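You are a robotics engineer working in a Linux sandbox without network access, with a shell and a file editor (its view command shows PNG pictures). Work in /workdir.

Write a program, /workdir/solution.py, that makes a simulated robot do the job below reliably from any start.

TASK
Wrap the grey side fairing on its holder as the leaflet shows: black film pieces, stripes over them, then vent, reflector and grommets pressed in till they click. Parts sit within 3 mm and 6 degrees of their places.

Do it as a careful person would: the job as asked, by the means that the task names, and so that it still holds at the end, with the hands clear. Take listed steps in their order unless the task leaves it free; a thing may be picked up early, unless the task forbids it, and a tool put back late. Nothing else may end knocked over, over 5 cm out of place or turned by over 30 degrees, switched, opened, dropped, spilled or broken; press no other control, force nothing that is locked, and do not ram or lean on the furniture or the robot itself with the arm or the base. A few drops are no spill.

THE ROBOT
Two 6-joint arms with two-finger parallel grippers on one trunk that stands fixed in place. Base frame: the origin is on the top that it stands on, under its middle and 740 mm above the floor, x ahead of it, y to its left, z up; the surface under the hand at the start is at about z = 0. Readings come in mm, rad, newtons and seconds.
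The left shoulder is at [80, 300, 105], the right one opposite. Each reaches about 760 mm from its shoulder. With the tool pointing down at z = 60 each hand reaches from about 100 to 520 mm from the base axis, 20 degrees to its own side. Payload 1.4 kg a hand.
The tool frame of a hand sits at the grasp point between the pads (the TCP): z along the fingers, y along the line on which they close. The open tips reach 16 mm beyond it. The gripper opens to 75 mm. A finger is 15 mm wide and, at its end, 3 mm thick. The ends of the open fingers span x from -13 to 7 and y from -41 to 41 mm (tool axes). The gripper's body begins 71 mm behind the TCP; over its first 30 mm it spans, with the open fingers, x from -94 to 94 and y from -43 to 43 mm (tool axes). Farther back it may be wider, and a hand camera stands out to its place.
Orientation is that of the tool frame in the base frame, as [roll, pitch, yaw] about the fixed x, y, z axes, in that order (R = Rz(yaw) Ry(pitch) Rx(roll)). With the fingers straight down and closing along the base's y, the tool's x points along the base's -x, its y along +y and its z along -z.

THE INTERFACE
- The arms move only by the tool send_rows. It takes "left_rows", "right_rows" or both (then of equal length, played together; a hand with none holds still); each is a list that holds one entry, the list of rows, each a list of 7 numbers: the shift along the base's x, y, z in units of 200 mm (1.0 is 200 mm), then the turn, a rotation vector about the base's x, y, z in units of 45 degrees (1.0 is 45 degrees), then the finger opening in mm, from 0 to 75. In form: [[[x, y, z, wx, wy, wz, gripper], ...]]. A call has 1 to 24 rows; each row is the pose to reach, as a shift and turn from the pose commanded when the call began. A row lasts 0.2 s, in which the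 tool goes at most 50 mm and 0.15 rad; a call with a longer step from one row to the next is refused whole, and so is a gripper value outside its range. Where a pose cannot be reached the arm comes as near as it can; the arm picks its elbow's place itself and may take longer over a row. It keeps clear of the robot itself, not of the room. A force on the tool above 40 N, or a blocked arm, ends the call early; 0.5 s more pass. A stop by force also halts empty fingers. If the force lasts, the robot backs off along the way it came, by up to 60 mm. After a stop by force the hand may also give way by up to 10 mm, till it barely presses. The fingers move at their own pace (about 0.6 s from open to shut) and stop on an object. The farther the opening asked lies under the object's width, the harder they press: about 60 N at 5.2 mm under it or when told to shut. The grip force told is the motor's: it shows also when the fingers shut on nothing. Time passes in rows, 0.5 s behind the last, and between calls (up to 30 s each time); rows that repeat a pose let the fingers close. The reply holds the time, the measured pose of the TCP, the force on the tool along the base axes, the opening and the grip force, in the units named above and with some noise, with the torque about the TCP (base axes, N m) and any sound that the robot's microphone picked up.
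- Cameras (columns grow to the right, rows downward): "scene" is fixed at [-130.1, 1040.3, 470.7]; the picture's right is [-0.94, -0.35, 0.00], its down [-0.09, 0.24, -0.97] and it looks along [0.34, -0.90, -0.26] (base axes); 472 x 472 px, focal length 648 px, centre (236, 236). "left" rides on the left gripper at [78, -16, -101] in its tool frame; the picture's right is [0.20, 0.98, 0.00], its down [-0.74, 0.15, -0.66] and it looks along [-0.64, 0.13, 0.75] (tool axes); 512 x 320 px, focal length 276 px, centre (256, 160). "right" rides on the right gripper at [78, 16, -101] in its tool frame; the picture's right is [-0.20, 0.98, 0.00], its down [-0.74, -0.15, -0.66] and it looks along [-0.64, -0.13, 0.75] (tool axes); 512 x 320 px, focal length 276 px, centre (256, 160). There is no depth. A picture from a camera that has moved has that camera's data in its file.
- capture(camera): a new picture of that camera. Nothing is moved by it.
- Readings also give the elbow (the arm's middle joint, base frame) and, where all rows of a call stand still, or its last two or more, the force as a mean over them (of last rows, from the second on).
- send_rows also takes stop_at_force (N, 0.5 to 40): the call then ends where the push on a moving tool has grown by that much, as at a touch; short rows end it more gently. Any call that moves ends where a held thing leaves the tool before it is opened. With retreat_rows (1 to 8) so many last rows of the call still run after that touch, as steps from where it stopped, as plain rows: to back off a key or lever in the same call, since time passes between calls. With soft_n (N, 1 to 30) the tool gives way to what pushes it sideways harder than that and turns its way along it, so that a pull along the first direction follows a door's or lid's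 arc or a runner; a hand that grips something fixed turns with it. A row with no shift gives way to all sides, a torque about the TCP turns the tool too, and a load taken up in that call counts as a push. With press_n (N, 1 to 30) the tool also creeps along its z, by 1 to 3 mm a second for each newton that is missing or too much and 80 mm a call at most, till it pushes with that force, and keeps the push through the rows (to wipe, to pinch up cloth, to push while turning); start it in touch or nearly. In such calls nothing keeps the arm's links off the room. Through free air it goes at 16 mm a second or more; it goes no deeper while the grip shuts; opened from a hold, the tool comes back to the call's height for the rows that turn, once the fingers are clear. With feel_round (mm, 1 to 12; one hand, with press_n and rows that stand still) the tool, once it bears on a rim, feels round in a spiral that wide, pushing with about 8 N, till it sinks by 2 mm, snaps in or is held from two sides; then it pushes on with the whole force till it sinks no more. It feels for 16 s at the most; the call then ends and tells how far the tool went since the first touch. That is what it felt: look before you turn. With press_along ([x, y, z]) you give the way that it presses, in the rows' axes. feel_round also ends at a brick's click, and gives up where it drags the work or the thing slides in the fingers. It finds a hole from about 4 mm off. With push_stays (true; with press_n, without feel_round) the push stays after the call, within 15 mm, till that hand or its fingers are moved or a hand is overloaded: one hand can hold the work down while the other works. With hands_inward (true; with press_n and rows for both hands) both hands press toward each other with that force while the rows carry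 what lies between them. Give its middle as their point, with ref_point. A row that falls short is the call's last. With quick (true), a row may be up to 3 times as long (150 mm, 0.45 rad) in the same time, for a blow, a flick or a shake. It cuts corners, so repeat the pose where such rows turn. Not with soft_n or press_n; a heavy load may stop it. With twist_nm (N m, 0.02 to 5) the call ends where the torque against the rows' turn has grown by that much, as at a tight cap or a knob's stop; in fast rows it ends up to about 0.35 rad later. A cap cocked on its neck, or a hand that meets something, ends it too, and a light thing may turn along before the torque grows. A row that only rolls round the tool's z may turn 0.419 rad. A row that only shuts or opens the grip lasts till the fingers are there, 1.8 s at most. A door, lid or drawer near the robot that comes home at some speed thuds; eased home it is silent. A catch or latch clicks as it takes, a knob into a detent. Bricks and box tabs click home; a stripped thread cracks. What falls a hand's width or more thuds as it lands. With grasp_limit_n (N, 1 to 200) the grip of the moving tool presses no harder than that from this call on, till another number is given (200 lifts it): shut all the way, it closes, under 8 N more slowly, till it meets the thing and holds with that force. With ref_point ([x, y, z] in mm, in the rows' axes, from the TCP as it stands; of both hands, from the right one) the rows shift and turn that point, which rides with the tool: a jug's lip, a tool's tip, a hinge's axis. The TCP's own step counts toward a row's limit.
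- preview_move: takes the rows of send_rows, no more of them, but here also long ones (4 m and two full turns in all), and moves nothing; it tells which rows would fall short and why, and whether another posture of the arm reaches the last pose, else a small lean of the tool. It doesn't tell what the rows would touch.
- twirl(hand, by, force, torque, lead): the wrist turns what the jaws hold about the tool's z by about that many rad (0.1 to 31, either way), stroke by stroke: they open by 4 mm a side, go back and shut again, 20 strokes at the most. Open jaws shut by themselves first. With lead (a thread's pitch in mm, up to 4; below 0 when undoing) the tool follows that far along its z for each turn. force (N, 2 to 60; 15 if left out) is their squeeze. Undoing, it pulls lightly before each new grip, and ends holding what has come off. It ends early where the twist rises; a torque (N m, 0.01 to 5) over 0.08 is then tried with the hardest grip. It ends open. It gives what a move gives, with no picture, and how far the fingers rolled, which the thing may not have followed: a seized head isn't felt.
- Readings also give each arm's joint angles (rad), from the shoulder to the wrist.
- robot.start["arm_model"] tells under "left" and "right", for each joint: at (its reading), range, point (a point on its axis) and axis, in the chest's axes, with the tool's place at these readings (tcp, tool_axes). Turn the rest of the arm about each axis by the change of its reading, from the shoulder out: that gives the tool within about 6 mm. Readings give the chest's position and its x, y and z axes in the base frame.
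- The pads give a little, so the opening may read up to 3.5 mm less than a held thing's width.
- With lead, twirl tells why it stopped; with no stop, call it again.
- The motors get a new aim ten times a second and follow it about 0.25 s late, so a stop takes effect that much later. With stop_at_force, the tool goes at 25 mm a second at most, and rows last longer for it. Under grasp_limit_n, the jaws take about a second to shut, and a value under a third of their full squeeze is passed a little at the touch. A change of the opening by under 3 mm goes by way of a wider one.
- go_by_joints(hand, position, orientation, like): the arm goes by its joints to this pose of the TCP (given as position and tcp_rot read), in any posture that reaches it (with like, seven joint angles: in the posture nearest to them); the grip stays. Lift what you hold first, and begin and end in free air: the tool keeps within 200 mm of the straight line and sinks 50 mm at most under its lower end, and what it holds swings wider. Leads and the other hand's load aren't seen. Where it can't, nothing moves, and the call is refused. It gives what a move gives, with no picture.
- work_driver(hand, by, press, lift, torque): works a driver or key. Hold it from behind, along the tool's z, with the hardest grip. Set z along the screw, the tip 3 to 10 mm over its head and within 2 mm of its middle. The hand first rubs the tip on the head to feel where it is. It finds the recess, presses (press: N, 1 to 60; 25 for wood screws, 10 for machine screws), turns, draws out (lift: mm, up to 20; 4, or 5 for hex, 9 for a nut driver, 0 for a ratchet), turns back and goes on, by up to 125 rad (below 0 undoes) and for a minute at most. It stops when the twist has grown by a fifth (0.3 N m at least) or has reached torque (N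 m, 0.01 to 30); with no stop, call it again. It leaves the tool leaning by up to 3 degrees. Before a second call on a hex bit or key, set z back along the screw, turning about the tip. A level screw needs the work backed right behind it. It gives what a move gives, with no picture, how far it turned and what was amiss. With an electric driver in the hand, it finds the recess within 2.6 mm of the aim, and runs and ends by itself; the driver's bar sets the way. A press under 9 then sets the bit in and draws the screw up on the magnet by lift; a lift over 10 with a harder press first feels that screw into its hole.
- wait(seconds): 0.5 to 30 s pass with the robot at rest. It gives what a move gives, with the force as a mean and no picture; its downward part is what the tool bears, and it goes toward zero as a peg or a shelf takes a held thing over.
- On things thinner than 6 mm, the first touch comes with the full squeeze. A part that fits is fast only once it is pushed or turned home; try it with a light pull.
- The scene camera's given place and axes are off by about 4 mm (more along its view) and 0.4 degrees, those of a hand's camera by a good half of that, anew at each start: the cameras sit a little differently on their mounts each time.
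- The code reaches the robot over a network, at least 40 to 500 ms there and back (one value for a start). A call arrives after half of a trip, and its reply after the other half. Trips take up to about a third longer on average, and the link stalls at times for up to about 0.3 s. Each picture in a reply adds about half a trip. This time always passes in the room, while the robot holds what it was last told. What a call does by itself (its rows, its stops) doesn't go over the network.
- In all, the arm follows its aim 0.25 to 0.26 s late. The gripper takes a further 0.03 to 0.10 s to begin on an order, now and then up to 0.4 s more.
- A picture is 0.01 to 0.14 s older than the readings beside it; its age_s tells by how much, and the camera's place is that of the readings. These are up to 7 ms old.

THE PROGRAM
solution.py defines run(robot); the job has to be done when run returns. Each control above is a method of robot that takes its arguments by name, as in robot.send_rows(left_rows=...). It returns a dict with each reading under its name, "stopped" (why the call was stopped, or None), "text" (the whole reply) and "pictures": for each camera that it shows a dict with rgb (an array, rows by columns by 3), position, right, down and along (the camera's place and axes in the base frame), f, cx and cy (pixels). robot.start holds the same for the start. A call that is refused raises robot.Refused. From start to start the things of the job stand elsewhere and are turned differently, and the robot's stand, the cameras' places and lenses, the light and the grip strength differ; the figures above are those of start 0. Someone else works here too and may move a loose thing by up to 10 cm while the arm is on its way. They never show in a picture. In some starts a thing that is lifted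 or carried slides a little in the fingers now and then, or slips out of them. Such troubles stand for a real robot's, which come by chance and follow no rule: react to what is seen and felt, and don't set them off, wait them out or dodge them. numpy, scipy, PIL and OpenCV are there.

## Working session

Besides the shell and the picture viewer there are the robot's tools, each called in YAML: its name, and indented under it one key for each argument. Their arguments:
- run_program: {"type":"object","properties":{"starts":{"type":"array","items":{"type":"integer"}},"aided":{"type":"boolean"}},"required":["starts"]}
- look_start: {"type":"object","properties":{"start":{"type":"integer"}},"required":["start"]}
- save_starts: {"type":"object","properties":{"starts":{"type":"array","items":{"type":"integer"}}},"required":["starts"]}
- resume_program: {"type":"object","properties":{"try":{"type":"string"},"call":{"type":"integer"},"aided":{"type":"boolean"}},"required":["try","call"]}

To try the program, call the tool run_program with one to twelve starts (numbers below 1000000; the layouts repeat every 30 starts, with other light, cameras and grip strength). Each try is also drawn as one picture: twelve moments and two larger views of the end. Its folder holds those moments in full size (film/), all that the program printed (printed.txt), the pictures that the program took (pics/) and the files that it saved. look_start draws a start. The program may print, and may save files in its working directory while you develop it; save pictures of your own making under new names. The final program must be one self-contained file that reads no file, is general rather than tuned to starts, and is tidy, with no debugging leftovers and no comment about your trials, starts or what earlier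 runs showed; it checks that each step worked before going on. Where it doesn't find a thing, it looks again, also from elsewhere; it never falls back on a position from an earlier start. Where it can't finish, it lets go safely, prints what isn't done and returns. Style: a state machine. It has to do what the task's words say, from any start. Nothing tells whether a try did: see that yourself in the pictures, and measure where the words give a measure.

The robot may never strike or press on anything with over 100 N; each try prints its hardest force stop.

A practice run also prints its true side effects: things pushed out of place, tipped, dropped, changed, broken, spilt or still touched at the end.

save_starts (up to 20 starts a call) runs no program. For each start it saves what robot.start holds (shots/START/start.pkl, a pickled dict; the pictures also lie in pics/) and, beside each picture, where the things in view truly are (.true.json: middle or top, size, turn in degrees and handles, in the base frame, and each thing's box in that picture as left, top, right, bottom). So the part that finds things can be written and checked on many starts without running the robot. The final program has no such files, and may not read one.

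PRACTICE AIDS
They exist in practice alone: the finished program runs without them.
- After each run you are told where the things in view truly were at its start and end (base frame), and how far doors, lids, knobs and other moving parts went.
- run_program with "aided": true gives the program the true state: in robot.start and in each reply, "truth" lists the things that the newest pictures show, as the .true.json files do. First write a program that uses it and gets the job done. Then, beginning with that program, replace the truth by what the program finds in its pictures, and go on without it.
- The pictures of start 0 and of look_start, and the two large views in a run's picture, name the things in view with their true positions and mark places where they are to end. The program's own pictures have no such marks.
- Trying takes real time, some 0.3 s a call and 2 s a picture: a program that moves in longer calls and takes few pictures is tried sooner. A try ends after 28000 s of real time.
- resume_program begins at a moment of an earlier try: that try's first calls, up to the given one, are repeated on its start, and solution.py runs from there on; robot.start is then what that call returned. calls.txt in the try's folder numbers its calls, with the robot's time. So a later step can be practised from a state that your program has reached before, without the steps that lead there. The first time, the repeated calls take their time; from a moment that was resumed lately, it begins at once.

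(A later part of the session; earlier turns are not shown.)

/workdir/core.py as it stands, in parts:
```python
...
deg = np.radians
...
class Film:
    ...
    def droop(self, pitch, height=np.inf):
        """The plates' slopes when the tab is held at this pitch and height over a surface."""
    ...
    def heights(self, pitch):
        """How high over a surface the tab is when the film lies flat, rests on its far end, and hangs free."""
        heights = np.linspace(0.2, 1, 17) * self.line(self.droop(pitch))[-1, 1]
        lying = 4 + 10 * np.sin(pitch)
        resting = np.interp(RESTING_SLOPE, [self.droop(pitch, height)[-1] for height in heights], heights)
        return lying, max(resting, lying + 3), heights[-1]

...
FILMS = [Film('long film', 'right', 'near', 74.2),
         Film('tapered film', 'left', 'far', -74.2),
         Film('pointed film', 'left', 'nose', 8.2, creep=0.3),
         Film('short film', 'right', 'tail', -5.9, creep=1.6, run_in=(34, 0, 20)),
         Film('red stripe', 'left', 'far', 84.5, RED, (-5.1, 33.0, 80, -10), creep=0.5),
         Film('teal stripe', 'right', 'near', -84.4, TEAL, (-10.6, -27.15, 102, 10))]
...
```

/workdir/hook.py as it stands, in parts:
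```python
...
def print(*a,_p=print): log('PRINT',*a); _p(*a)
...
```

```bash
cd /workdir && cat src/f_find.py src/g_cell.py src/j_job.py
```

```text
# ---------------------------------------------------------------------------- finding things

FREE = vec(30, 30, 30, 0.15, 0.15, 0.15)
NEARLY_KNOWN = vec(3, 3, 2, 0.015, 0.015, 0.015)


def step_up(value, level, width):
    return np.clip((value - level) / width + 0.5, 0, 1)


def whiteness(light, warm, red):
    return 2 * step_up(light, 0.75, 0.3) * step_up(-np.hypot(warm, red), -0.22, 0.12) - 1


def finger_edges(view, pose):
    pieces = finger_pieces(view.opening)
    edges = Edges.outline(pieces, [DARK_GREY] * len(pieces), view, pose)
    return edges[edges.points[:, 2] > -50]


def fairing_edges(view, pose, done):
    """The edges that the fairing shows when the things in done are on it."""
    eye = apply(inv(pose), view.eye)
    rim, foot = Edges.polygon(RIM, GREY, 4), Edges.polygon(FOOT, GREY, 4)
    several = [rim[rim.facing(eye) < 0], foot[foot.facing(eye) > 0.1]]
    wrapped = {film.facet for film in FILMS if film.name in done}
    for name, facet in FACETS.items():
        if name not in wrapped:
            several.append(Edges.line(facet[-1], facet[0], CREASE, 4))
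            if not wrapped:
                several.append(Edges.line(facet[0], facet[1], CREASE, 4))
    for film in FILMS[:4]:
        if film.name in done:
            edges = Edges.polygon(film.outline, DARK, 4).at(done[film.name])
            several.append(edges[edges.points[:, 2] > 41])
    openings = [Edges.circle(hole, 5.4, WOODEN) for k, hole in enumerate(LUG_HOLES) if f'grommet {k + 1}' not in done]
    if 'vent' not in done:
        openings += [Edges.polygon(SLOT, DARK, 3), Edges.circle(REFLECTOR_HOLE, 3.3, DARK)]
    edges = Edges.join(several + [e[e.facing(eye) > -0.1] for e in openings])
    return edges[~FAIRING.hides(edges.points, eye)]


def dark_things(done):
    """The outlines of what is dark on the fairing when the things in done are on it."""
    return ([SLOT] + [apply(done[film.name], film.outline) for film in FILMS if film.name in done]
            + [apply(done[hole], part.points) for part in PARTS for hole in part.places if hole in done])


def fit_fairing(view, guess, done, spread=FREE, reaches=(10, 7, 5, 3, 2, 2)):
    """The fairing's pose in the view, or None."""
    fit = Fit([view], lambda v, pose: fairing_edges(v, pose, done), guess, spread, reaches)
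    return fit if fit.found >= 45 and fit.share > 0.62 else None


def spot_fairing(view, low, high):
    """Looks for the grey fairing on its wooden holder in this area."""
    pose, score = match_plan(view, 28, low, high, lambda light, warm, red: 1 - 2 * step_up(warm, 0.22, 0.15),
                             [(TRAY * 1.1, -0.6), (FOOT, 1)], deg(np.arange(-120, -59, 5)))
    return fit_fairing(view, pose, (), reaches=(16, 12, 10, 7, 5, 3, 2, 2)) if score > 0.3 else None


def fit_block(view, guess, films, spread=FREE, reaches=(10, 7, 5, 3, 2, 2)):
    """The pose of a liner block that bears these films, or None."""
    border = Edges.polygon(LINER, BRIGHT, 4)
    several = []
    for film in films:
        low, high = film.span(-83 - film.on_liner[0, 3]) + film.on_liner[1, 3]
        border = border[(border.points[:, 0] > -80) | (abs(border.points[:, 1] - (low + high) / 2) > (high - low) / 2 + 3)]
        edges = Edges.polygon(film.outline, film.kind, 3).at(film.on_liner)
        several.append(edges[edges.points[:, 0] > -80])
    edges = Edges.join([border] + several)
    fit = Fit([view], lambda v, pose: edges, guess, spread, reaches)
    return fit if fit.found >= 50 and fit.share > 0.7 else None


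def spot_block(view, films, low, high):
    """Looks for a liner block that bears these films in this area."""
    pattern = [(LINER * 1.22, -0.7), (LINER, 1)] + [(apply(f.on_liner, f.outline), -1) for f in films]
    pose, score = match_plan(view, 70, low, high, whiteness, pattern, deg(np.arange(-60, 61, 4)))
    return fit_block(view, pose, films, reaches=(14, 10, 7, 5, 3, 2, 2)) if score > 0.3 else None


def film_coloured(film, light, warm, red):
    if film.kind == RED:
        return (red > 0.7) & (light < 1)
    return (red < -0.6) if film.kind == TEAL else (light < 0.62) & (abs(warm) < 0.4)


def fit_film(view, film, target, expected):
    """The shape, near the expected one, of a film whose far end rests on the fairing; or None."""
    slopes = expected[4:]
    flat = Edges.polygon(film.outline, film.kind, 2)
    flat = flat[flat.points[:, 0] > (film.held if slopes.any() else -np.inf)]
    height = np.r_[0, 0, 0, 0, np.diff(film.joints) * np.cos(slopes)]
    prior = (np.diag(np.r_[10, 15, 0.2, 0.04, 0.03, np.where(slopes[1:] > 0.02, 0.07, 0.02)] ** -2.0)
             + np.outer(height, height) / 2.5 ** 2)

    def placed(shape, points):
        return apply(target, film.bent(shape, points))

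    def fitted(shape):
        for reach in (10, 7, 5, 3, 2, 2):
            edges = flat[view.shows(placed(shape, flat.points))]
            if len(edges) < 20:
                return 0, 0, shape
            points, along, outward = (placed(shape, edges.points + 0.3 * way) for way in (0, edges.along, edges.outward))
            seen = Edges(points, unit(along - points), unit(outward - points), edges.kinds)
            normal, misses, found = search_edges(view, seen, reach)
            moved = view.project(np.array([placed(shape + step, edges.points) for step in 1e-3 * np.eye(len(shape))]))
            rates = 1e3 * ((moved - view.project(points)) * normal).sum(-1).T
            step, _, count = best_step(rates, misses, found, reach, prior * 2.5, shape - expected)
            shape = shape + step
        return count, count / len(edges), shape

    swings = np.arange(-21, 22, 7) / film.free
    count, share, shape = max((fitted(expected + np.r_[x, -film.held * swing, swing, 0, 0 * slopes])
                               for x in (0, -7, 7) for swing in swings), key=lambda fit: fit[0])
    inside = placed(shape, film.spots(5, 3))
    inside = inside[view.shows(inside)]
    if count < 20 or share < 0.55 or len(inside) < 4:
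        return None
    return shape if film_coloured(film, *view.colours(view.project(inside))).mean() > 0.7 else None


def part_colours(view):
    """For each pixel, how much it looks like black plastic, and how much like the reflector's lens."""
    light, warm, red = view.colours()
    return (step_up(-light, -0.5, 0.14) * step_up(-warm, -0.33, 0.14),
            step_up(warm, 0.88, 0.2) * step_up(-red / np.maximum(warm, 0.1), -0.615, 0.04))


def spot_parts(view):
    """Blobs that may be loose parts: for each its place, its kind and how unlike that kind it is."""
    spots = []
    black, orange = part_colours(view)
    blocked = cv2.dilate(view.covered, np.ones((3, 3)), borderValue=1)
    for mask, kinds in ((black, ((VENT, 70, 30), (GROMMET, 22, 19))), (orange, ((REFLECTOR, 23, 20),))):
        mask = cv2.morphologyEx(((mask > 0.5) & (view.covered == 0)).astype(np.uint8), cv2.MORPH_OPEN, np.ones((3, 3)))
        for outline in cv2.findContours(mask, cv2.RETR_EXTERNAL, cv2.CHAIN_APPROX_NONE)[0]:
            centre, size, _ = cv2.minAreaRect(outline)
            point = view.on_level(vec(*centre) + 0.5, 11)
            size = (np.sort(size)[::-1] + 1) * view.depth(point) / view.focal
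            doubt, kind = min(((abs(np.log(size / usual)).sum(), kind) for kind, *usual in kinds), key=lambda k: k[0])
            doubt += 0.25 * blocked[outline[:, 0, 1], outline[:, 0, 0]].any()
            if doubt < 1.1 and view.depth(point) < 520:
                spots.append((point, kind, doubt))
    return spots


def match_part(view, part, near, attitudes, reach):
    """For each attitude of the part: how well it matches within reach of a point, and on which ray."""
    scale = 1.2 * view.focal / view.depth(near)
    half, wander = int(part.radius / 1.2) + 4, int(reach / 1.2)
    cells = np.arange(-half - wander, half + wander + 1)
    centre = view.project(near)
    black, orange = part_colours(view)
    evidence = (2 * np.dstack([black, orange, np.maximum(black, orange * part.lens)]) - 1) * (view.covered == 0)[..., None]
    evidence[[0, -1]] = evidence[:, [0, -1]] = 0
    patch = sample(evidence.astype(np.float32), centre + scale * np.dstack(np.meshgrid(cells, cells)))
    scores, rays = [], []
    for attitude in attitudes:
        pose, drawing = shift(near) @ attitude @ shift(-part.middle), np.zeros((6 * half + 3,) * 2 + (3,), np.float32)
        paints = [(piece, (1, 0, 0)) for piece in part.pieces]
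        if part.lens:
            paints = (paints[:-1] + [(part.pieces[-1], (0, 1, 0))])[::1 if apply(inv(pose), view.eye)[2] > 0 else -1]
        for piece, paint in paints:
            fill(drawing, 3 * ((view.project(apply(pose, piece)) - centre) / scale + half + 0.5), paint)
        kernel = cv2.resize(drawing, None, fx=1 / 3, fy=1 / 3, interpolation=cv2.INTER_AREA)
        inside = kernel.sum(-1)
        kernel[..., 2] = inside - cv2.dilate(inside, np.ones((3, 3)), iterations=3)
        _, score, _, spot = cv2.minMaxLoc(cv2.matchTemplate(patch, kernel / abs(kernel).sum(), cv2.TM_CCORR))
        scores.append(score)
        rays.append(view.ray(centre + scale * (vec(*spot) - wander)))
    return np.array(scores), np.array(rays)


def fit_jointly(views, part, pose, tilt):
    """Fits the part in views whose cameras may each be a little off."""
    views = [copy.copy(view) for view in views]
    for _ in range(2):
        for view in views:
            alone = Fit([view], part.edges, pose, (4, 4, 4, 1e-4, 1e-4, 1e-4), (8, 5, 3))
            view.camera = shift(place(pose) - place(alone.pose)) @ view.camera
        fit = Fit(views, part.edges, pose, (2, 2, 2, tilt, tilt, 0.1), (4, 3, 2))
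        pose = fit.pose
    return fit


def recognise(views, part, near):
    """How well such a part near a point explains views from different directions, and its pose or None."""
    def match(attitudes, reach):
        scores, rays = map(np.array, zip(*(match_part(view, part, near, attitudes, reach) for view in views)))
        across = np.eye(3) - rays[..., None] * rays[..., None, :]
        pull = sum(a @ view.eye for a, view in zip(across, views)) + 0.01 * near
        return scores.mean(0), np.linalg.solve(across.sum(0) + 0.01 * np.eye(3), pull[..., None])[..., 0]

    scores, middles = match(part.attitudes[::3], 24)
    near = middles[scores.argmax()]
    scores, middles = match(part.attitudes, 8)
    upright = part.attitudes[:, 2, 2] > 0.99
    best = (0.55, 0, None)
    for k in [*np.argsort(-scores * upright)[:1 + 2 * (not part.round)], *np.argsort(-scores * ~upright)[:5]]:
        if scores[k] > 0.45:
            pose = shift(middles[k]) @ part.attitudes[k] @ shift(-part.middle)
            fit = fit_jointly(views, part, pose, 0.02 if upright[k] else 0.15)
            best = max(best, (fit.share + 0.06 * upright[k], fit.share + scores[k], fit.pose), key=lambda b: b[0])
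    return best[1:]


def locate_part(view, part, guess, spread):
    """The pose of a part that lies within some spread (base axes) of the guess, and whether its edges fit.

    The pose is None if the part is not there. The size of a blurred outline tells little of its
    distance, so only the direction to it is used.
    """
    shown, middle = view.shows(apply(guess, part.points)).mean(), apply(guess, part.middle)

    def placed(pose, ray):
        across = np.eye(3) - np.outer(ray, ray)
        step = spread * np.linalg.lstsq(across * spread, across @ (view.eye - middle), rcond=1e-6)[0]
        return shift(middle + step - apply(pose, part.middle)) @ pose

    (score,), (ray,) = match_part(view, part, middle, [shift(-place(guess)) @ guess], 4 + 2 * spread[0])
    if score < 0.3 * shown:
        return None, False
    pose = placed(guess, ray)
    fit = Fit([view], part.edges, pose, (2, 2, 2, 0.004, 0.004, 0.004 if part.round else 0.06), (5, 4, 3, 2))
    if fit.found < 12 or fit.share < 0.55:
        return pose, False
    return placed(fit.pose, unit(apply(fit.pose, part.middle) - view.eye)), True


# ------------------------------------------------------------------------- the bench as a whole

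class Cell:
    """The robot at its bench, and what it knows of the things there."""

    def __init__(self, robot):
        self.bench = Bench()
        self.arms = {hand: Arm(robot, hand, self.bench) for hand in SIDE}
        left, right = self.arms.values()
        left.other, right.other = right, left
        self.calibration = Calibration([left, right])
        self.blocks = {}
        self.done, self.faults = {}, []
        self.search = Search(self)

    @property
    def fairing(self):
        return self.calibration.fairing

    def park(self, arm):
        side = SIDE[arm.hand]
        ahead, x, y, z = grid([0.55, 0.75], [330, 290, 370], [380, 440, 320], [210, 250, 290])
        tools = frame(np.c_[x, side * y, z], -X, np.c_[ahead, 0 * x + 0.15 * side, 0 * x - 0.82])
        tool = arm.choose(tools, np.arange(len(tools), dtype=float), 15)
        if tool is None:
            raise Trouble(f'the {arm.hand} arm finds no place to wait')
        if norm(place(tool) - place(arm.tool)) > 10:
            arm.travel(tool)

    def sight_fairing(self, arm, view, search=False):
        """Fits the fairing in the view and calibrates with it; gives the fit or None."""
        fit = None if self.fairing is None else fit_fairing(view, self.fairing, self.done)
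        if fit is None and search:
            fit = spot_fairing(view, (100, -420), (520, 320))
        if fit is not None:
            self.calibration.add(arm, view, fit)
            self.bench.set_fairing(self.fairing)
        return fit

    def find_fairing(self, arm):
        for y in (-50, -190, 90, -50):
            guess = shift([300, y, 0]) @ turn(Z, deg(-90)) if self.fairing is None else self.fairing
            view = arm.look_at(apply(guess, RIM + 2 * Z), 390, vec(0.45, -0.3 * SIDE[arm.hand] + y / 1000, -0.85),
                               AJAR)
            if view is not None and self.sight_fairing(arm, view, search=True):
                return
        raise Trouble('the fairing is not to be seen')

    def calibrate(self, arm):
        """Finds the camera's true mount from the fingers, and the arm's errors from views of the fairing."""
        side = SIDE[arm.hand]
        views = [arm.view_of(arm.robot.start['pictures'][arm.hand])]
        views[0].opening = arm.robot.start[arm.hand + '_opening']
        self.find_fairing(arm)
        for toward, wrist in (((0.5, -0.3, -0.8), (0, 0)), ((0.1, -0.5, -0.85), (-0.4, 0.8)),
                              ((0.6, -0.1, -0.8), (0.6, -0.2)), ((0.7, -0.55, -0.5), (0, -1.2)),
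                              ((0.2, -0.8, -0.55), (-0.6, 1.5)), ((0.5, -0.6, -0.6), (-0.7, -0.4)),
                              ((0.3, -0.2, -0.9), (0.3, 0.6)), ((0.6, -0.4, -0.7), (0.3, -0.7))):
            view = arm.look_at(apply(self.fairing, RIM + 2 * Z), 280, vec(*toward) * (1, side, 1), AJAR,
                               wrist=side * vec(*wrist), stiffness=1.5)
            if view is not None and self.sight_fairing(arm, view, search=True):
                views.append(view)
        if len(views) < 5:
            raise Trouble(f'the {arm.hand} camera sees the fairing too badly')
        for view in views:
            view.camera = arm.told_mount
            view.covered[:] = 0
        fit = Fit(views, finger_edges, np.eye(4), (2, 2, 2, 1e-4, 1e-4, 1e-4), (9, 6, 4, 2, 2))
        arm.mount = inv(fit.pose) @ arm.told_mount
        for _ in range(3):
            self.calibration.improve()
        self.bench.set_fairing(self.fairing)

    def films_on(self, hand):
        return [film for film in FILMS if film.hand == hand and film.name not in self.done]

    def set_block(self, hand, pose):
        self.blocks[hand] = pose
        self.bench.set_block(hand, pose)

    def find_block(self, arm):
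        """Looks for the arm's liner block; gives the view, and the block's pose as fitted in it."""
        side = SIDE[arm.hand]
        around = self.blocks.get(arm.hand, shift(place(self.fairing) + (115, 320 * side, 0)))
        for aside, toward in (((0, 0, 0), (0.5, 0, -0.85)), ((-70, -60 * side, 0), (0.3, -0.2 * side, -0.9)),
                              ((0, 90 * side, 0), (0.6, 0.1 * side, -0.8))):
            view = arm.look_at(apply(around, LINER + 3 * Z) + aside, 300, vec(*toward))
            fit = view and spot_block(view, self.films_on(arm.hand), place(around) - 220, place(around) + 220)
            if fit:
                middle = apply(fit.pose, 70 * Z)
                self.set_block(arm.hand, frame(middle * (1, 1, 0), fit.pose[:3, 0], Z))
                return view, fit.pose
        raise Trouble(f'the {arm.hand} liner block is not to be seen')


class Survey:
    """The states that calibrate the arms and find the fairing and the liner blocks."""
    name = 'survey of the bench'

    def __init__(self, cell):
        self.cell, self.arms = cell, list(cell.arms.values())

    def recovery(self, state):
        return state

    def give_up(self, state):
        """Nothing is held yet."""

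    def begin(self):
        """Raises both hands over whatever may stand on the bench."""
        for arm in self.arms:
            up = shift((190 - arm.tcp[2, 3]) * Z) @ arm.tool
            outward = unit(np.cross(Z, place(up) - shoulder(arm.hand)))
            arm.glide(frame(place(up), up[:3, 0], apply(turn(outward, deg(-20)), -Z)))
        return self.calibrate

    def calibrate(self):
        self.cell.park(self.arms[0].other)
        self.cell.calibrate(self.arms[0])
        del self.arms[0]
        return self.calibrate if self.arms else self.find_blocks

    def find_blocks(self):
        cell = self.cell
        for arm in cell.arms.values():
            if arm.hand not in cell.blocks:
                cell.park(arm.other)
                cell.find_block(arm)
        del cell.bench.solids['unknown']
        return None


# ----------------------------------------------------------------------------------- the job

TRIES = 5


class Job:
    """The state machine. A state is a method that returns the next state, or None when its work is done.

    A state that fails raises Trouble. Its work then names the state to go on with, a few times.
    """

    def __init__(self, robot):
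        self.cell, self.refused = Cell(robot), robot.Refused
        self.queue = ([Survey(self.cell)] + [FilmWork(self.cell, film) for film in FILMS]
                      + [PartWork(self.cell, part) for part in PARTS for _ in part.places])
        self.state, self.troubles = self.queue[0].begin, []

    def next_work(self):
        del self.queue[0]
        self.troubles = []
        return self.queue[0].begin if self.queue else self.finish

    def give_up(self):
        with contextlib.suppress(Trouble, self.refused):
            self.queue[0].give_up(self.troubles[-1])
        self.cell.faults += [f'the {work.name} is not done' for work in self.queue]
        return self.finish

    def finish(self):
        """Takes the hands clear, and tells how it went."""
        for arm in self.cell.arms.values():
            arm.claim = []
            with contextlib.suppress(Trouble, self.refused):
                self.cell.park(arm)
        print('Amiss: ' + '; '.join(self.cell.faults) if self.cell.faults else 'The fairing is wrapped and fitted.')
        return self.end

    def end(self):
        """The last state."""

    def step(self):
        try:
            self.state = self.state() or self.next_work
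        except (Trouble, self.refused) as trouble:
            print(f'Trouble: {trouble}')
            self.troubles.append(self.state)
            hopeless = isinstance(trouble, Hopeless) or len(self.troubles) >= TRIES
            self.state = self.give_up if hopeless else self.queue[0].recovery(self.state)

    def run(self):
        while self.state != self.end:
            self.step()


def run(robot):
    Job(robot).run()
```

```bash
cd /workdir && cat src/d_things.py; cat x_short.py
```

```text
# ---------------------------------------------------------------------- shapes of the things

TOLERANCE, TURN_TOLERANCE = 3, deg(6)

# The fairing's frame: x from nose to tail, y away from the robot, z up from the bench.
TOP = np.array([(-58.6, -13.9, 42), (43.2, -13.9, 42), (43.2, 19.8, 42), (-58.6, 19.8, 42)])
RIM = np.array([(-136.2, 9.4, 25.0), (-95.9, -38.0, 33.8), (-86.4, -49.3, 30.0), (39.6, -57.1, 27.3),
                (74.8, -39.0, 33.5), (105.5, -23.2, 25.2), (95.2, 42.8, 28.0), (77.1, 45.2, 32.9),
                (-40.5, 61.1, 27.2), (-85.9, 36.5, 36.0)])
FOOT = RIM[[0, 2, 3, 5, 6, 8]] * (1, 1, 0) + (0, 0, 13)
FACETS = {'near': np.vstack([TOP[0], RIM[1:5], TOP[1]]), 'tail': np.vstack([TOP[1], RIM[4:8], TOP[2]]),
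          'far': np.vstack([TOP[2], RIM[7:], TOP[3]]), 'nose': np.vstack([TOP[3], RIM[9], RIM[:2], TOP[0]])}
SLOT = np.array([(-50.4, -3.2, 42), (7.5, -7.2, 42), (7.5, 12.7, 42), (-50.4, 8.7, 42)])
REFLECTOR_HOLE = vec(27.35, 2.77, 42)
LUG_HOLES = np.array([(29.4, 68.3, 24.1), (122.05, 10.5, 24.1), (-52.4, -68.0, 24.1)])
TRAY = np.array([(-1, -1, 0), (1, -1, 0), (1, 1, 0), (-1, 1, 0)]) * (148, 94, 0) + (0, 0, 20)


def plane_through(polygon):
    normal = unit(np.cross(polygon, np.roll(polygon, -1, 0)).sum(0))
    return np.r_[normal, normal @ polygon.mean(0)]


def wall(a, b):
    normal = unit(np.cross(b - a, Z))
    return np.r_[normal, normal @ a]


def inset(polygon, margin):
    walls = np.array([wall(a, b) for a, b in sides(polygon)])
    return np.array([np.r_[np.linalg.solve([u[:2], v[:2]], [u[3] - margin, v[3] - margin]), 0]
                     for u, v in zip(np.roll(walls, 1, 0), walls)])


FAIRING = Solid([plane_through(face) for face in (TOP, *FACETS.values())] + [wall(a, b) for a, b in sides(FOOT)])


# A film that juts out this far begins to hang down.
BENDING_LENGTH = 48
# A film whose far end rests at this slope still slides; once it lies flat its glue clings.
RESTING_SLOPE = deg(11)


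class Film:
    """A film piece. Its frame lies in its middle, with x pointing away from the tab.

    target is its place on the fairing and on_liner its place on its hand's liner block. It bends
    like a chain of plates. The fingertips reach to x = held on the first plate, hinge before its end.
    It comes in to land from run_in, and creeps back by creep as it is pinned and let go.
    A shape of the film is its shift (x, y) and heading from the target, its sideways lean, and
    the slopes of its plates.
    """

    def __init__(self, name, hand, facet, lane, kind=DARK_GREY, stripe=None, creep=0.0, run_in=(0, 0, 16)):
        self.name, self.hand, self.facet, self.kind = name, hand, facet, kind
        self.creep, self.run_in = creep, vec(*run_in)
        plane = plane_through(FACETS[facet])
        self.target = frame(FACETS[facet].mean(0), SIDE[hand] * X, plane[:3])
        if stripe is None:
            outline = inset(apply(inv(self.target), FACETS[facet]) * (1, 1, 0), 1.5)
            middle = (outline.min(0) + outline.max(0)) / 2
            self.outline, self.target = outline - middle, self.target @ shift(middle)
        else:
            x, y, length, slant = stripe
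            self.target[:3, 3] = x, y, (plane[3] - plane[:2] @ (x, y)) / plane[2]
            self.outline = np.array([(u * (length - abs(slant)) / 2 + v * slant / 2, 6 * v, 0)
                                     for u, v in ((-1, -1), (1, -1), (1, 1), (-1, 1))])
        self.length = np.ptp(self.outline[:, 0])
        self.on_liner = shift([self.length / 2 - 108, lane, 70.5])
        self.broad = np.ptp(self.outline[:, 1]) > 55
        self.joints = np.linspace(-0.5, 0.5, round(self.length / 23.5) + 1) * self.length
        self.held = min(self.joints[1] - 9.5, self.joints[0] + 14)
        self.hinge, self.free = self.joints[1] - self.held, self.length / 2 - self.held
        low, high = self.span(self.held - 4)
        leeway = max((high - low) / 2 - 12, 0)
        foremost = self.outline[self.outline[:, 0].argmin(), 1]
        self.hold = vec(self.held, np.clip(foremost, (low + high) / 2 - leeway, (low + high) / 2 + leeway), 0)

    def span(self, x):
        """From where to where in y the film reaches at x."""
        ys = [a[1] + (b[1] - a[1]) * (x - a[0]) / (b[0] - a[0]) for a, b in sides(self.outline)
              if (a[0] <= x) != (b[0] <= x)]
        return min(ys), max(ys)

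    def line(self, slopes):
        """How far the end of each plate is ahead of and below the hold."""
        lengths = np.diff(np.r_[self.held, self.joints[1:]])
        return np.cumsum(np.c_[np.cos(slopes), np.sin(slopes)] * lengths[:, None], 0)

    @functools.lru_cache(None)
    def droop(self, pitch, height=np.inf):
        """The plates' slopes when the tab is held at this pitch and height over a surface."""
        link = self.joints[1] - self.joints[0]
        widths, hinges = (vec(*(np.ptp(self.span(x)) for x in self.joints[1:-1] + off)) for off in (link / 2, 0.01))

        def slopes(bends):
            return pitch + np.r_[0, np.cumsum(bends)]

        def energy(bends):
            down = self.line(slopes(bends))[:, 1]
            return ((BENDING_LENGTH / link) ** 3 * hinges @ bends ** 2 - widths @ (down[1:] + down[:-1]) / link
                    + 10 * (np.maximum(down - height, 0) ** 2).sum())

        return slopes(minimize(energy, np.r_[-pitch, np.zeros(len(hinges) - 1)]).x)

    @functools.lru_cache(None)
    def heights(self, pitch):
        """How high over a surface the tab is when the film lies flat, rests on its far end, and hangs free."""
        heights = np.linspace(0.2, 1, 17) * self.line(self.droop(pitch))[-1, 1]
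        lying = 4 + 10 * np.sin(pitch)
        resting = np.interp(RESTING_SLOPE, [self.droop(pitch, height)[-1] for height in heights], heights)
        return lying, max(resting, lying + 3), heights[-1]

    def bent(self, shape, points):
        """Where points of the film are, in the target's frame, when it has that shape."""
        x, y, heading, lean, *slopes = shape
        back, up = (np.interp(points[..., 0], self.joints,
                              np.r_[np.cumsum((np.diff(self.joints) * part(slopes))[::-1])[::-1], 0])
                    for part in (np.cos, np.sin))
        points = np.stack([np.maximum(points[..., 0], self.length / 2) - back, points[..., 1] + lean * up, up], -1)
        return apply(shift([x, y, 0]) @ turn(Z, heading), points)

    def plates(self):
        """Points on the outline of each plate."""
        return np.array([[(x, y, 0) for x in np.linspace(a + 0.1, b - 0.1, 4) for y in self.span(x)]
                         for a, b in zip(self.joints, self.joints[1:])])

    def spots(self, spacing, margin):
        """Points all over the film, row after row from the tab on."""
        ends = vec(margin - self.length / 2), vec(self.length / 2 - margin)
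        points = []
        for k, x in enumerate(ends[0] + np.r_[0, spaced(*ends, spacing)] * (ends[1] - ends[0])):
            low, high = self.span(x)
            half = max((high - low) / 2 - margin, 0)
            ys = (low + high) / 2 + (np.linspace(-half, half, 1 + int(np.ceil(2 * half / spacing))) if half > 3 else 0)
            points += [(x, y, 0) for y in np.atleast_1d(ys)[::(-1) ** k]]
        return np.array(points)


FILMS = [Film('long film', 'right', 'near', 74.2),
         Film('tapered film', 'left', 'far', -74.2),
         Film('pointed film', 'left', 'nose', 8.2, creep=0.3),
         Film('short film', 'right', 'tail', -5.9, creep=1.6, run_in=(34, 0, 20)),
         Film('red stripe', 'left', 'far', 84.5, RED, (-5.1, 33.0, 80, -10), creep=0.5),
         Film('teal stripe', 'right', 'near', -84.4, TEAL, (-10.6, -27.15, 102, 10))]

# A liner block's frame: x from the edge with the tabs to the back, z up from the bench.
LINER = np.array([(-1, -1, 0), (1, -1, 0), (1, 1, 0), (-1, 1, 0)]) * (82.3, 102.5, 0) + (0, 0, 70)


def lathe(*rings):
    """The corners of a round convex body with these (radius, z) rings."""
    circle = apply(turn(Z, np.arange(20) * np.pi / 10), X)
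    return np.vstack([radius * circle + z * Z for radius, z in rings])


def slab(*corner_pairs):
    """The corners of a convex body: each (x, y, z) and its mirror image in y."""
    return np.vstack([corner_pairs, np.multiply(corner_pairs, (1, -1, 1))])


class Part:
    """A kind of press-in part. Its frame lies under its head, with the peg along -z.

    The pads hold it at the height grip_at. rests lists the tilts in which it stays on the bench, each with
    the greatest tilt from which it settles there. The fairing bears so many newtons on it without tipping.
    """

    def __init__(self, name, pieces, places, grip_at, rests, bears, lens=False, bore=0):
        self.name, self.pieces, self.places, self.lens, self.bore = name, pieces, places, lens, bore
        self.grip_at, self.rests, self.bears = grip_at, deg([*rests, (180, 360)]), bears
        points = np.vstack(pieces)
        self.low, self.high = points.min(0), points.max(0)
        self.middle, self.radius = (self.low + self.high) / 2, norm(self.high - self.low) / 2
        self.points, self.depth = points, -self.low[2]
        self.round = self.high[0] < 1.2 * self.high[1]
        if self.round:
            tilts = [(heading, tilt, 0) for tilt in range(0, 181, 18)
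                     for heading in 360 * spaced([0], [360 * np.sin(deg(tilt))], 18)]
        else:
            tilts = itertools.product(range(0, 360, 10), [0], range(0, 360, 30))
        self.attitudes = np.array([turn(Z, a) @ turn(Y, b) @ turn(X, c) for a, b, c in deg(list(tilts))])

    def width(self, grasp):
        """How wide the part is between fingers that hold it so."""
        return np.ptp(self.points @ grasp[..., :3, 1, None], axis=-2)[..., 0] - (0 if self.round else 5)

    def edges(self, view, pose):
        edges = Edges.outline(self.pieces, [DARK] * len(self.pieces), view, pose)
        sight = unit(apply(inv(pose), view.eye))[2]
        if self.lens and sight > 0:
            return Edges.join([edges[edges.points[:, 2] < 6.3], Edges.outline(self.pieces[-1:], [ORANGE], view, pose)])
        if self.bore and abs(sight) > 0.5:
            return Edges.join([edges, Edges.circle((self.high if sight > 0 else self.low) * Z, self.bore, DARK, 10)])
        return edges


LOUVRES = [slab((x - 3, w, 2.1), (x + 3, w, 2.1), (x + 1.4, w, 11.9), (x + 2.1, w, 11.9))
           for x, w in np.linspace((-24.2, 5.6), (23.8, 9.2), 7)]
VENT = Part('vent', [*LOUVRES, slab((-32.4, 9.6, 0), (-32.4, 9.6, 2.1), (32.4, 13.9, 0), (32.4, 13.9, 2.1)),
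                     slab((-28, 5.3, 0), (-28, 5.3, -7), (28, 9.3, 0), (28, 9.3, -7))],
            {'vent': SLOT.mean(0)}, grip_at=9.5, rests=[(0, 35), (59, 75), (114, 135)], bears=20)
REFLECTOR = Part('reflector', [lathe((11.9, 0), (11.9, 6.3)), lathe((3, 0), (3, -9)),
                               lathe((11.1, 6.4), (11.1, 9), (9, 11))],
                 {'reflector': REFLECTOR_HOLE}, grip_at=3.8, rests=[(0, 6), (45, 60), (90, 106)], bears=20, lens=True)
GROMMET = Part('grommet', [lathe((9.3, 0), (9.3, 8.4), (8, 9.6)), lathe((5.5, 0), (5.5, -6.2), (4.3, -7.4))],
               {f'grommet {k + 1}': hole for k, hole in enumerate(LUG_HOLES)},
               grip_at=5, rests=[(0, 14), (63, 66), (90, 110)], bears=11, bore=2.5)
PARTS = [VENT, REFLECTOR, GROMMET]


LIMITS[:]=[8,300]
def tilt(arm):
    return [t.get('tilt',t.get('tilt_deg',0)) for t in arm.reply.get('truth') or [] if 'short' in t['name'] and 'film' in t['name']]
def _force(s):
    arm=s.holder
    for k in range(1 if s.looks or s.shape is not None or getattr(s,'once',0) else 2):
        arm.set_grip(3); arm.set_grip(SHUT); log('RES straighten',tilt(arm))
        if tilt(arm) and tilt(arm)[0]>64: break
    s.once=1
watch(FilmWork,'measure',lambda r,s,v,e: log('RES tilt',tilt(s.holder)))
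watch(FilmWork,'carry',lambda r,s: log('RES carried',tilt(s.holder)))
@dev
def run(robot):
    global SPACING
    job=make_job(robot); v=variant()%2
    SPACING=24
    if v: FilmWork.straighten=lambda s: log('RES peeled',tilt(s.holder)); LIKED[4:]=[60]*4
    else: FilmWork.straighten=_force; LIKED[4]=20
    job.queue[1:]=[job.queue[4]]
    drive(job)
```

```bash
cd /workdir && cat hook.py | head -150; ls runs | grep -E "^06[3-6]_" | tr '\n' ' '; python3 -c "
from core import *
for f in FILMS[2:4]:
    print(f.name,f.length,f.joints,f.held,f.hold,[np.round(f.heights(deg(p)),1) for p in (25,35,45)], np.degrees(f.droop(deg(35))), np.degrees(f.droop(deg(35),f.heights(deg(35))[1])))
"
```

```text
# ---- dev hook (not in the final program)
import pickle as _pk, sys as _sys, time as _time, traceback as _tb, types as _ty, io as _io
np.set_printoptions(precision=2,suppress=True,linewidth=200)
_REC=[]; _LOG=open('log.txt','w',buffering=1); _N=[0]; _CK={}
def log(*a): _LOG.write(' '.join(map(str,(f'[{_N[0]}]',*a)))+'\n')
_T0=_time.time(); LIMITS=[30,600]
class _Timeout(BaseException): pass
class _Robot:
    def __init__(s,r): s.r=r; s.start=r.start; s.Refused=r.Refused; _REC.append(('start',{},r.start))
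    def __getattr__(s,name):
        def call(**k):
            if _time.time()-_T0>LIMITS[0]*60 or _N[0]-(RESUME[1] if RESUME else 0)>LIMITS[1]: raise _Timeout()
            o=getattr(s.r,name)(**k); _REC.append((name,k,o)); _N[0]+=1
            if name!='capture':
                extra=[l for l in o['text'].split('\n') if l and not l.startswith(('stops so far','t:','left_','right_','chest','left joints','right joints'))]
                if extra and name!='preview_move': log('  !',name,[a for a in k if 'rows' in a],' | '.join(extra)[:300])
            return o
        return call
class _P(_pk.Pickler):
    def persistent_id(s,o):
        if isinstance(o,type) and o.__name__=='Refused': return ('refused',)
        if isinstance(o,_Robot): return 'robot'
        if isinstance(o,Film): return ('film',FILMS.index(o))
        if isinstance(o,type) and globals().get(o.__name__) is o and o is not Rotation: return ('class',o.__name__)
        if isinstance(o,Part): return ('part',PARTS.index(o))
def _dump(o): b=_io.BytesIO(); _P(b).dump(o); return b.getvalue()
def _load(b,robot):
    class U(_pk.Unpickler):
        def persistent_load(s,p): return robot if p=='robot' else robot.Refused if p[0]=='refused' else FILMS[p[1]] if p[0]=='film' else PARTS[p[1]] if p[0]=='part' else globals()[p[1]]
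    return U(_io.BytesIO(b)).load()
def dev(main):
    def run(robot):
        t=_time.process_time()
        try: main(_Robot(robot))
        except _Timeout: log('WATCHDOG'); print('DEV WATCHDOG')
        except Exception: log(_tb.format_exc()); print('DEV CRASH')
        finally: log('cpu',_time.process_time()-t); _pk.dump(_REC,open('rec.pkl','wb')); _pk.dump(_CK,open('ck.pkl','wb'))
    return run
def watch(owner,name,say):
    f=getattr(owner,name) if not isinstance(owner,dict) else owner[name]
    def g(*a,**k):
        r=f(*a,**k); say(r,*a,**k); return r
    g.__name__=name
    if isinstance(owner,dict): owner[name]=g
    else: setattr(owner,name,g)
def _st(T): return step_of(T)*[1,1,1,57.3,57.3,57.3]
_fit0=Fit.__init__
def _fit(s,views,e,pose,spread,reaches):
    _fit0(s,views,e,pose,spread,reaches); log('   fit',_sys._getframe(1).f_code.co_name,f'{s.found}/{s.seen}',_st(inv(pose)@s.pose))
Fit.__init__=_fit
def print(*a,_p=print): log('PRINT',*a); _p(*a)
def make_job(robot):
    if not RESUME: return Job(robot)
    ck=_pk.load(open(f'/workdir/runs/{RESUME[0]}/ck.pkl','rb')); _N[0]=RESUME[1]
    return _load(ck[RESUME[1]],robot)
def drive(job,stop=lambda name,piece: False):
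    _JOB[:]=[job]
    while job.state!=job.end:
        name,piece=job.state.__name__,getattr(job.state.__self__,'name','')
        _CK[_N[0]]=_dump(job)
        if name not in ('steer','lower'): log('STATE',name,piece,'t',job.cell.arms['left'].reply['t'])
        if stop(name,piece): break
        if _time.time()-_T0>LIMITS[0]*60: raise _Timeout()
        job.step()
watch(FilmWork,'plan',lambda r,s: log('plan',s.name,'pitch',np.degrees(s.pitches).round(),'roll',np.sign(s.rolls),'skew %.0f'%np.degrees(s.skew),'side',s.side,'angle %.0f'%np.degrees(s.angle)))
def _meas(r,s,v,ex):
    if not r: log('measure FAILED'); return
    f=s.film; h=f.hold; tip=vec(f.length/2,0,0); ta=f.bent(s.shape,tip)-f.bent(ex,tip); tb=f.bent(s.shape,h)-f.bent(ex,h)
    if not ex[4:].any(): log('FINAL',s.name,'x y deg',s.shape[:3]*(1,1,57.3),'corner %.1f'%norm(f.bent(s.shape,f.outline)-f.outline).max(),'col',np.percentile(v.colours(v.project(apply(s.fairing@f.target,f.bent(s.shape,f.spots(5,3))))),(10,50,90),axis=1).T.ravel().round(1)); return
    log('meas S%.2f r%d'%(s.share,s.looks),'tip %5.1f %5.1f'%tuple(ta[:2]),'tab %5.1f %5.1f %5.1f'%tuple(tb),'hd %4.1f'%np.degrees(s.shape[2]),'sl %2.0f'%np.degrees(s.shape[-1]),'off',s.offset.round(1),'skew %.0f'%np.degrees(s.skew),'F' if s.fairing is not s.cell.fairing else '-')
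watch(FilmWork,'measure',_meas)
def _blk(s,spread,f=FilmWork.see_block):
    a=s.tools()[PINCHING]; r=f(s,spread); b=s.tools()[PINCHING]; B=s.cell.blocks[s.holder.hand][:3,:3]
    log('see_block',r,'moved',(place(b)-place(a))@B,'tool off',(place(s.holder.tool)-place(b))@B); return r
FilmWork.see_block=_blk
watch(FilmWork,'dab',lambda r,s,a,tools: log('dab',a.hand,len(tools),'off',(place(a.tool)-place(tools[-1]))@(s.cell.fairing@s.lying)[:3,:3],'lean %.0f'%np.degrees(np.arccos(-tools[0][:3,2]@(s.cell.fairing@s.lying)[:3,2])),'force',a.force))
_LAG=[]
watch(Arm,'lag',lambda r,s: _LAG.append(int(round(norm(r)))) if _sys._getframe(2).f_code.co_name=='peel' else None)
watch(FilmWork,'peel',lambda r,s: (log('lags',_LAG),_LAG.clear()))
def variant():
    import os,re
    log('cwd',os.getcwd()); m=re.search(r'start(\d+)',os.getcwd())
    if m and not RESUME: return int(m.group(1))//30
    for k in range(100):
        try: os.mkdir(f'/workdir/cnt/{k}'); return k
        except FileExistsError: pass
def half_survey(c,hand):
    for arm in c.arms.values():
        up = shift(75 * Z) @ arm.tool; outward = unit(np.cross(Z, place(up) - shoulder(arm.hand)))
        arm.glide(frame(place(up), up[:3, 0], apply(turn(outward, deg(-20)), -Z)))
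    arm=c.arms[hand]; c.park(arm.other); c.calibrate(arm); c.find_block(arm); del c.bench.solids['unknown']
watch(Search,'examine',lambda r,s,part,p: log('examine',part.name,p.round(),None if r[0] is None else (r[0].name,place(r[1]).round(1),'tilt %.0f'%np.degrees(np.arccos(np.clip(r[1][2,2],-1,1))))))
watch(Search,'scan',lambda r,s,a,b: log('scan unseen',s.unseen.sum(),[(x[1].name[0],*x[0][:2].round().astype(int).tolist(),round(float(x[2]),1)) for x in s.blobs]))
watch(PartWork,'plan',lambda r,s: log('plan',s.name,s.arm.hand,s.hole,'cost %.1f lean %.0f roll %.0f op %.0f'%(s.pick.cost,np.degrees(s.pick.lean),np.degrees(s.pick.roll),s.pick.opening),'pick z',s.taking[:3,2],'x',s.taking[:3,0],'place z',(s.goal@s.grasp)[:3,2],'x',(s.goal@s.grasp)[:3,0],place(s.goal).round()))
watch(PartWork,'in_hand',lambda r,s,v: log('in_hand',r,'tips',place(s.grasp).round(1),'turn',np.degrees(rotvec(s.grasp@inv(s.pick.grasp))).round(),'opening',s.arm.opening))
watch(PartWork,'touch',lambda r,s: log('touch tips',place(s.grasp).round(1),'at',place(s.held_pose()).round(1),'goal',place(inv(s.seat)@inv(s.cell.fairing)@s.goal).round(1)))
watch(globals(),'locate_part',lambda r,v,p,g,*a: log('locate',None if r[0] is None else ((place(r[0])-place(g))@v.tool[:3,:3]).round(1),r[1],'BLIND' if r[0] is g else ''))
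_JOB=[]
def _pushlog(r,s,f,*a,**k):
    w=_JOB[0].queue[0]
    if f.any(): log('push',f[2],'force',s.force,'part-goal',place(inv(w.goal)@s.tool@inv(w.grasp)),'op',s.opening,s.heard)
watch(Arm,'push',_pushlog)
watch(PartWork,'move_part',lambda r,s,p: log('probe',place(p[-1])[:2],'->',r,'turn',np.degrees(rotvec(s.held_pose())),'F',s.arm.force,s.arm.heard))
watch(FilmWork,'rock_loose',lambda r,s,t: log('rock_loose',r,'lag %.1f'%norm(s.holder.lag())))
def _letgo(s,away,f=FilmWork.let_go):
    s.holder.snap(); f(s,away); log('let_go lag',s.holder.lag()@s.target[:3,:3],'helper',s.helper.lag()@s.target[:3,:3]); s.holder.snap()
FilmWork.let_go=_letgo
def _peel(s,f=FilmWork.peel):
    r=f(s); return r
def _pinch(s,f=FilmWork.pinch):
    r=f(s); s.holder.snap(); return r
_pinch.__name__='pinch'; FilmWork.pinch=_pinch
063_start1022 063_start1023 063_start1027 063_start1028 063_start1029 063_start1033 063_start1041 063_start1043 063_start1045 063_start1046 063_start1047 063_start1049 064_start117 064_start119 064_start27 064_start29 064_start39 064_start57 064_start59 064_start69 064_start87 064_start89 064_start9 064_start99 065_start27 065_start57 065_start87 066_start13 066_start2 066_start27 066_start29 066_start32 066_start39 066_start43 066_start57 066_start59 066_start9 pointed film 75.56525661775376 [-37.78262831 -12.59420944  12.59420944  37.78262831] -23.78262830887688 [-23.78262831   6.47309218   0.        ] [array([ 8.2, 16.7, 38.1]), array([ 9.7, 19.4, 44.6]), array([11.1, 21.8, 50.1])] [35.         48.30021202 50.29534847] [35.         19.72573622 10.99573485]
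short film 61.36774606187136 [-30.68387303 -10.22795768  10.22795768  30.68387303] -19.727957676978562 [-19.72795768  17.00348018   0.        ] [array([ 8.2, 13.5, 25.3]), array([ 9.7, 16. , 32.1]), array([11.1, 18.3, 37.9])] [35.         39.95359695 41.21614369] [35.         21.46390324 10.99957535]
```

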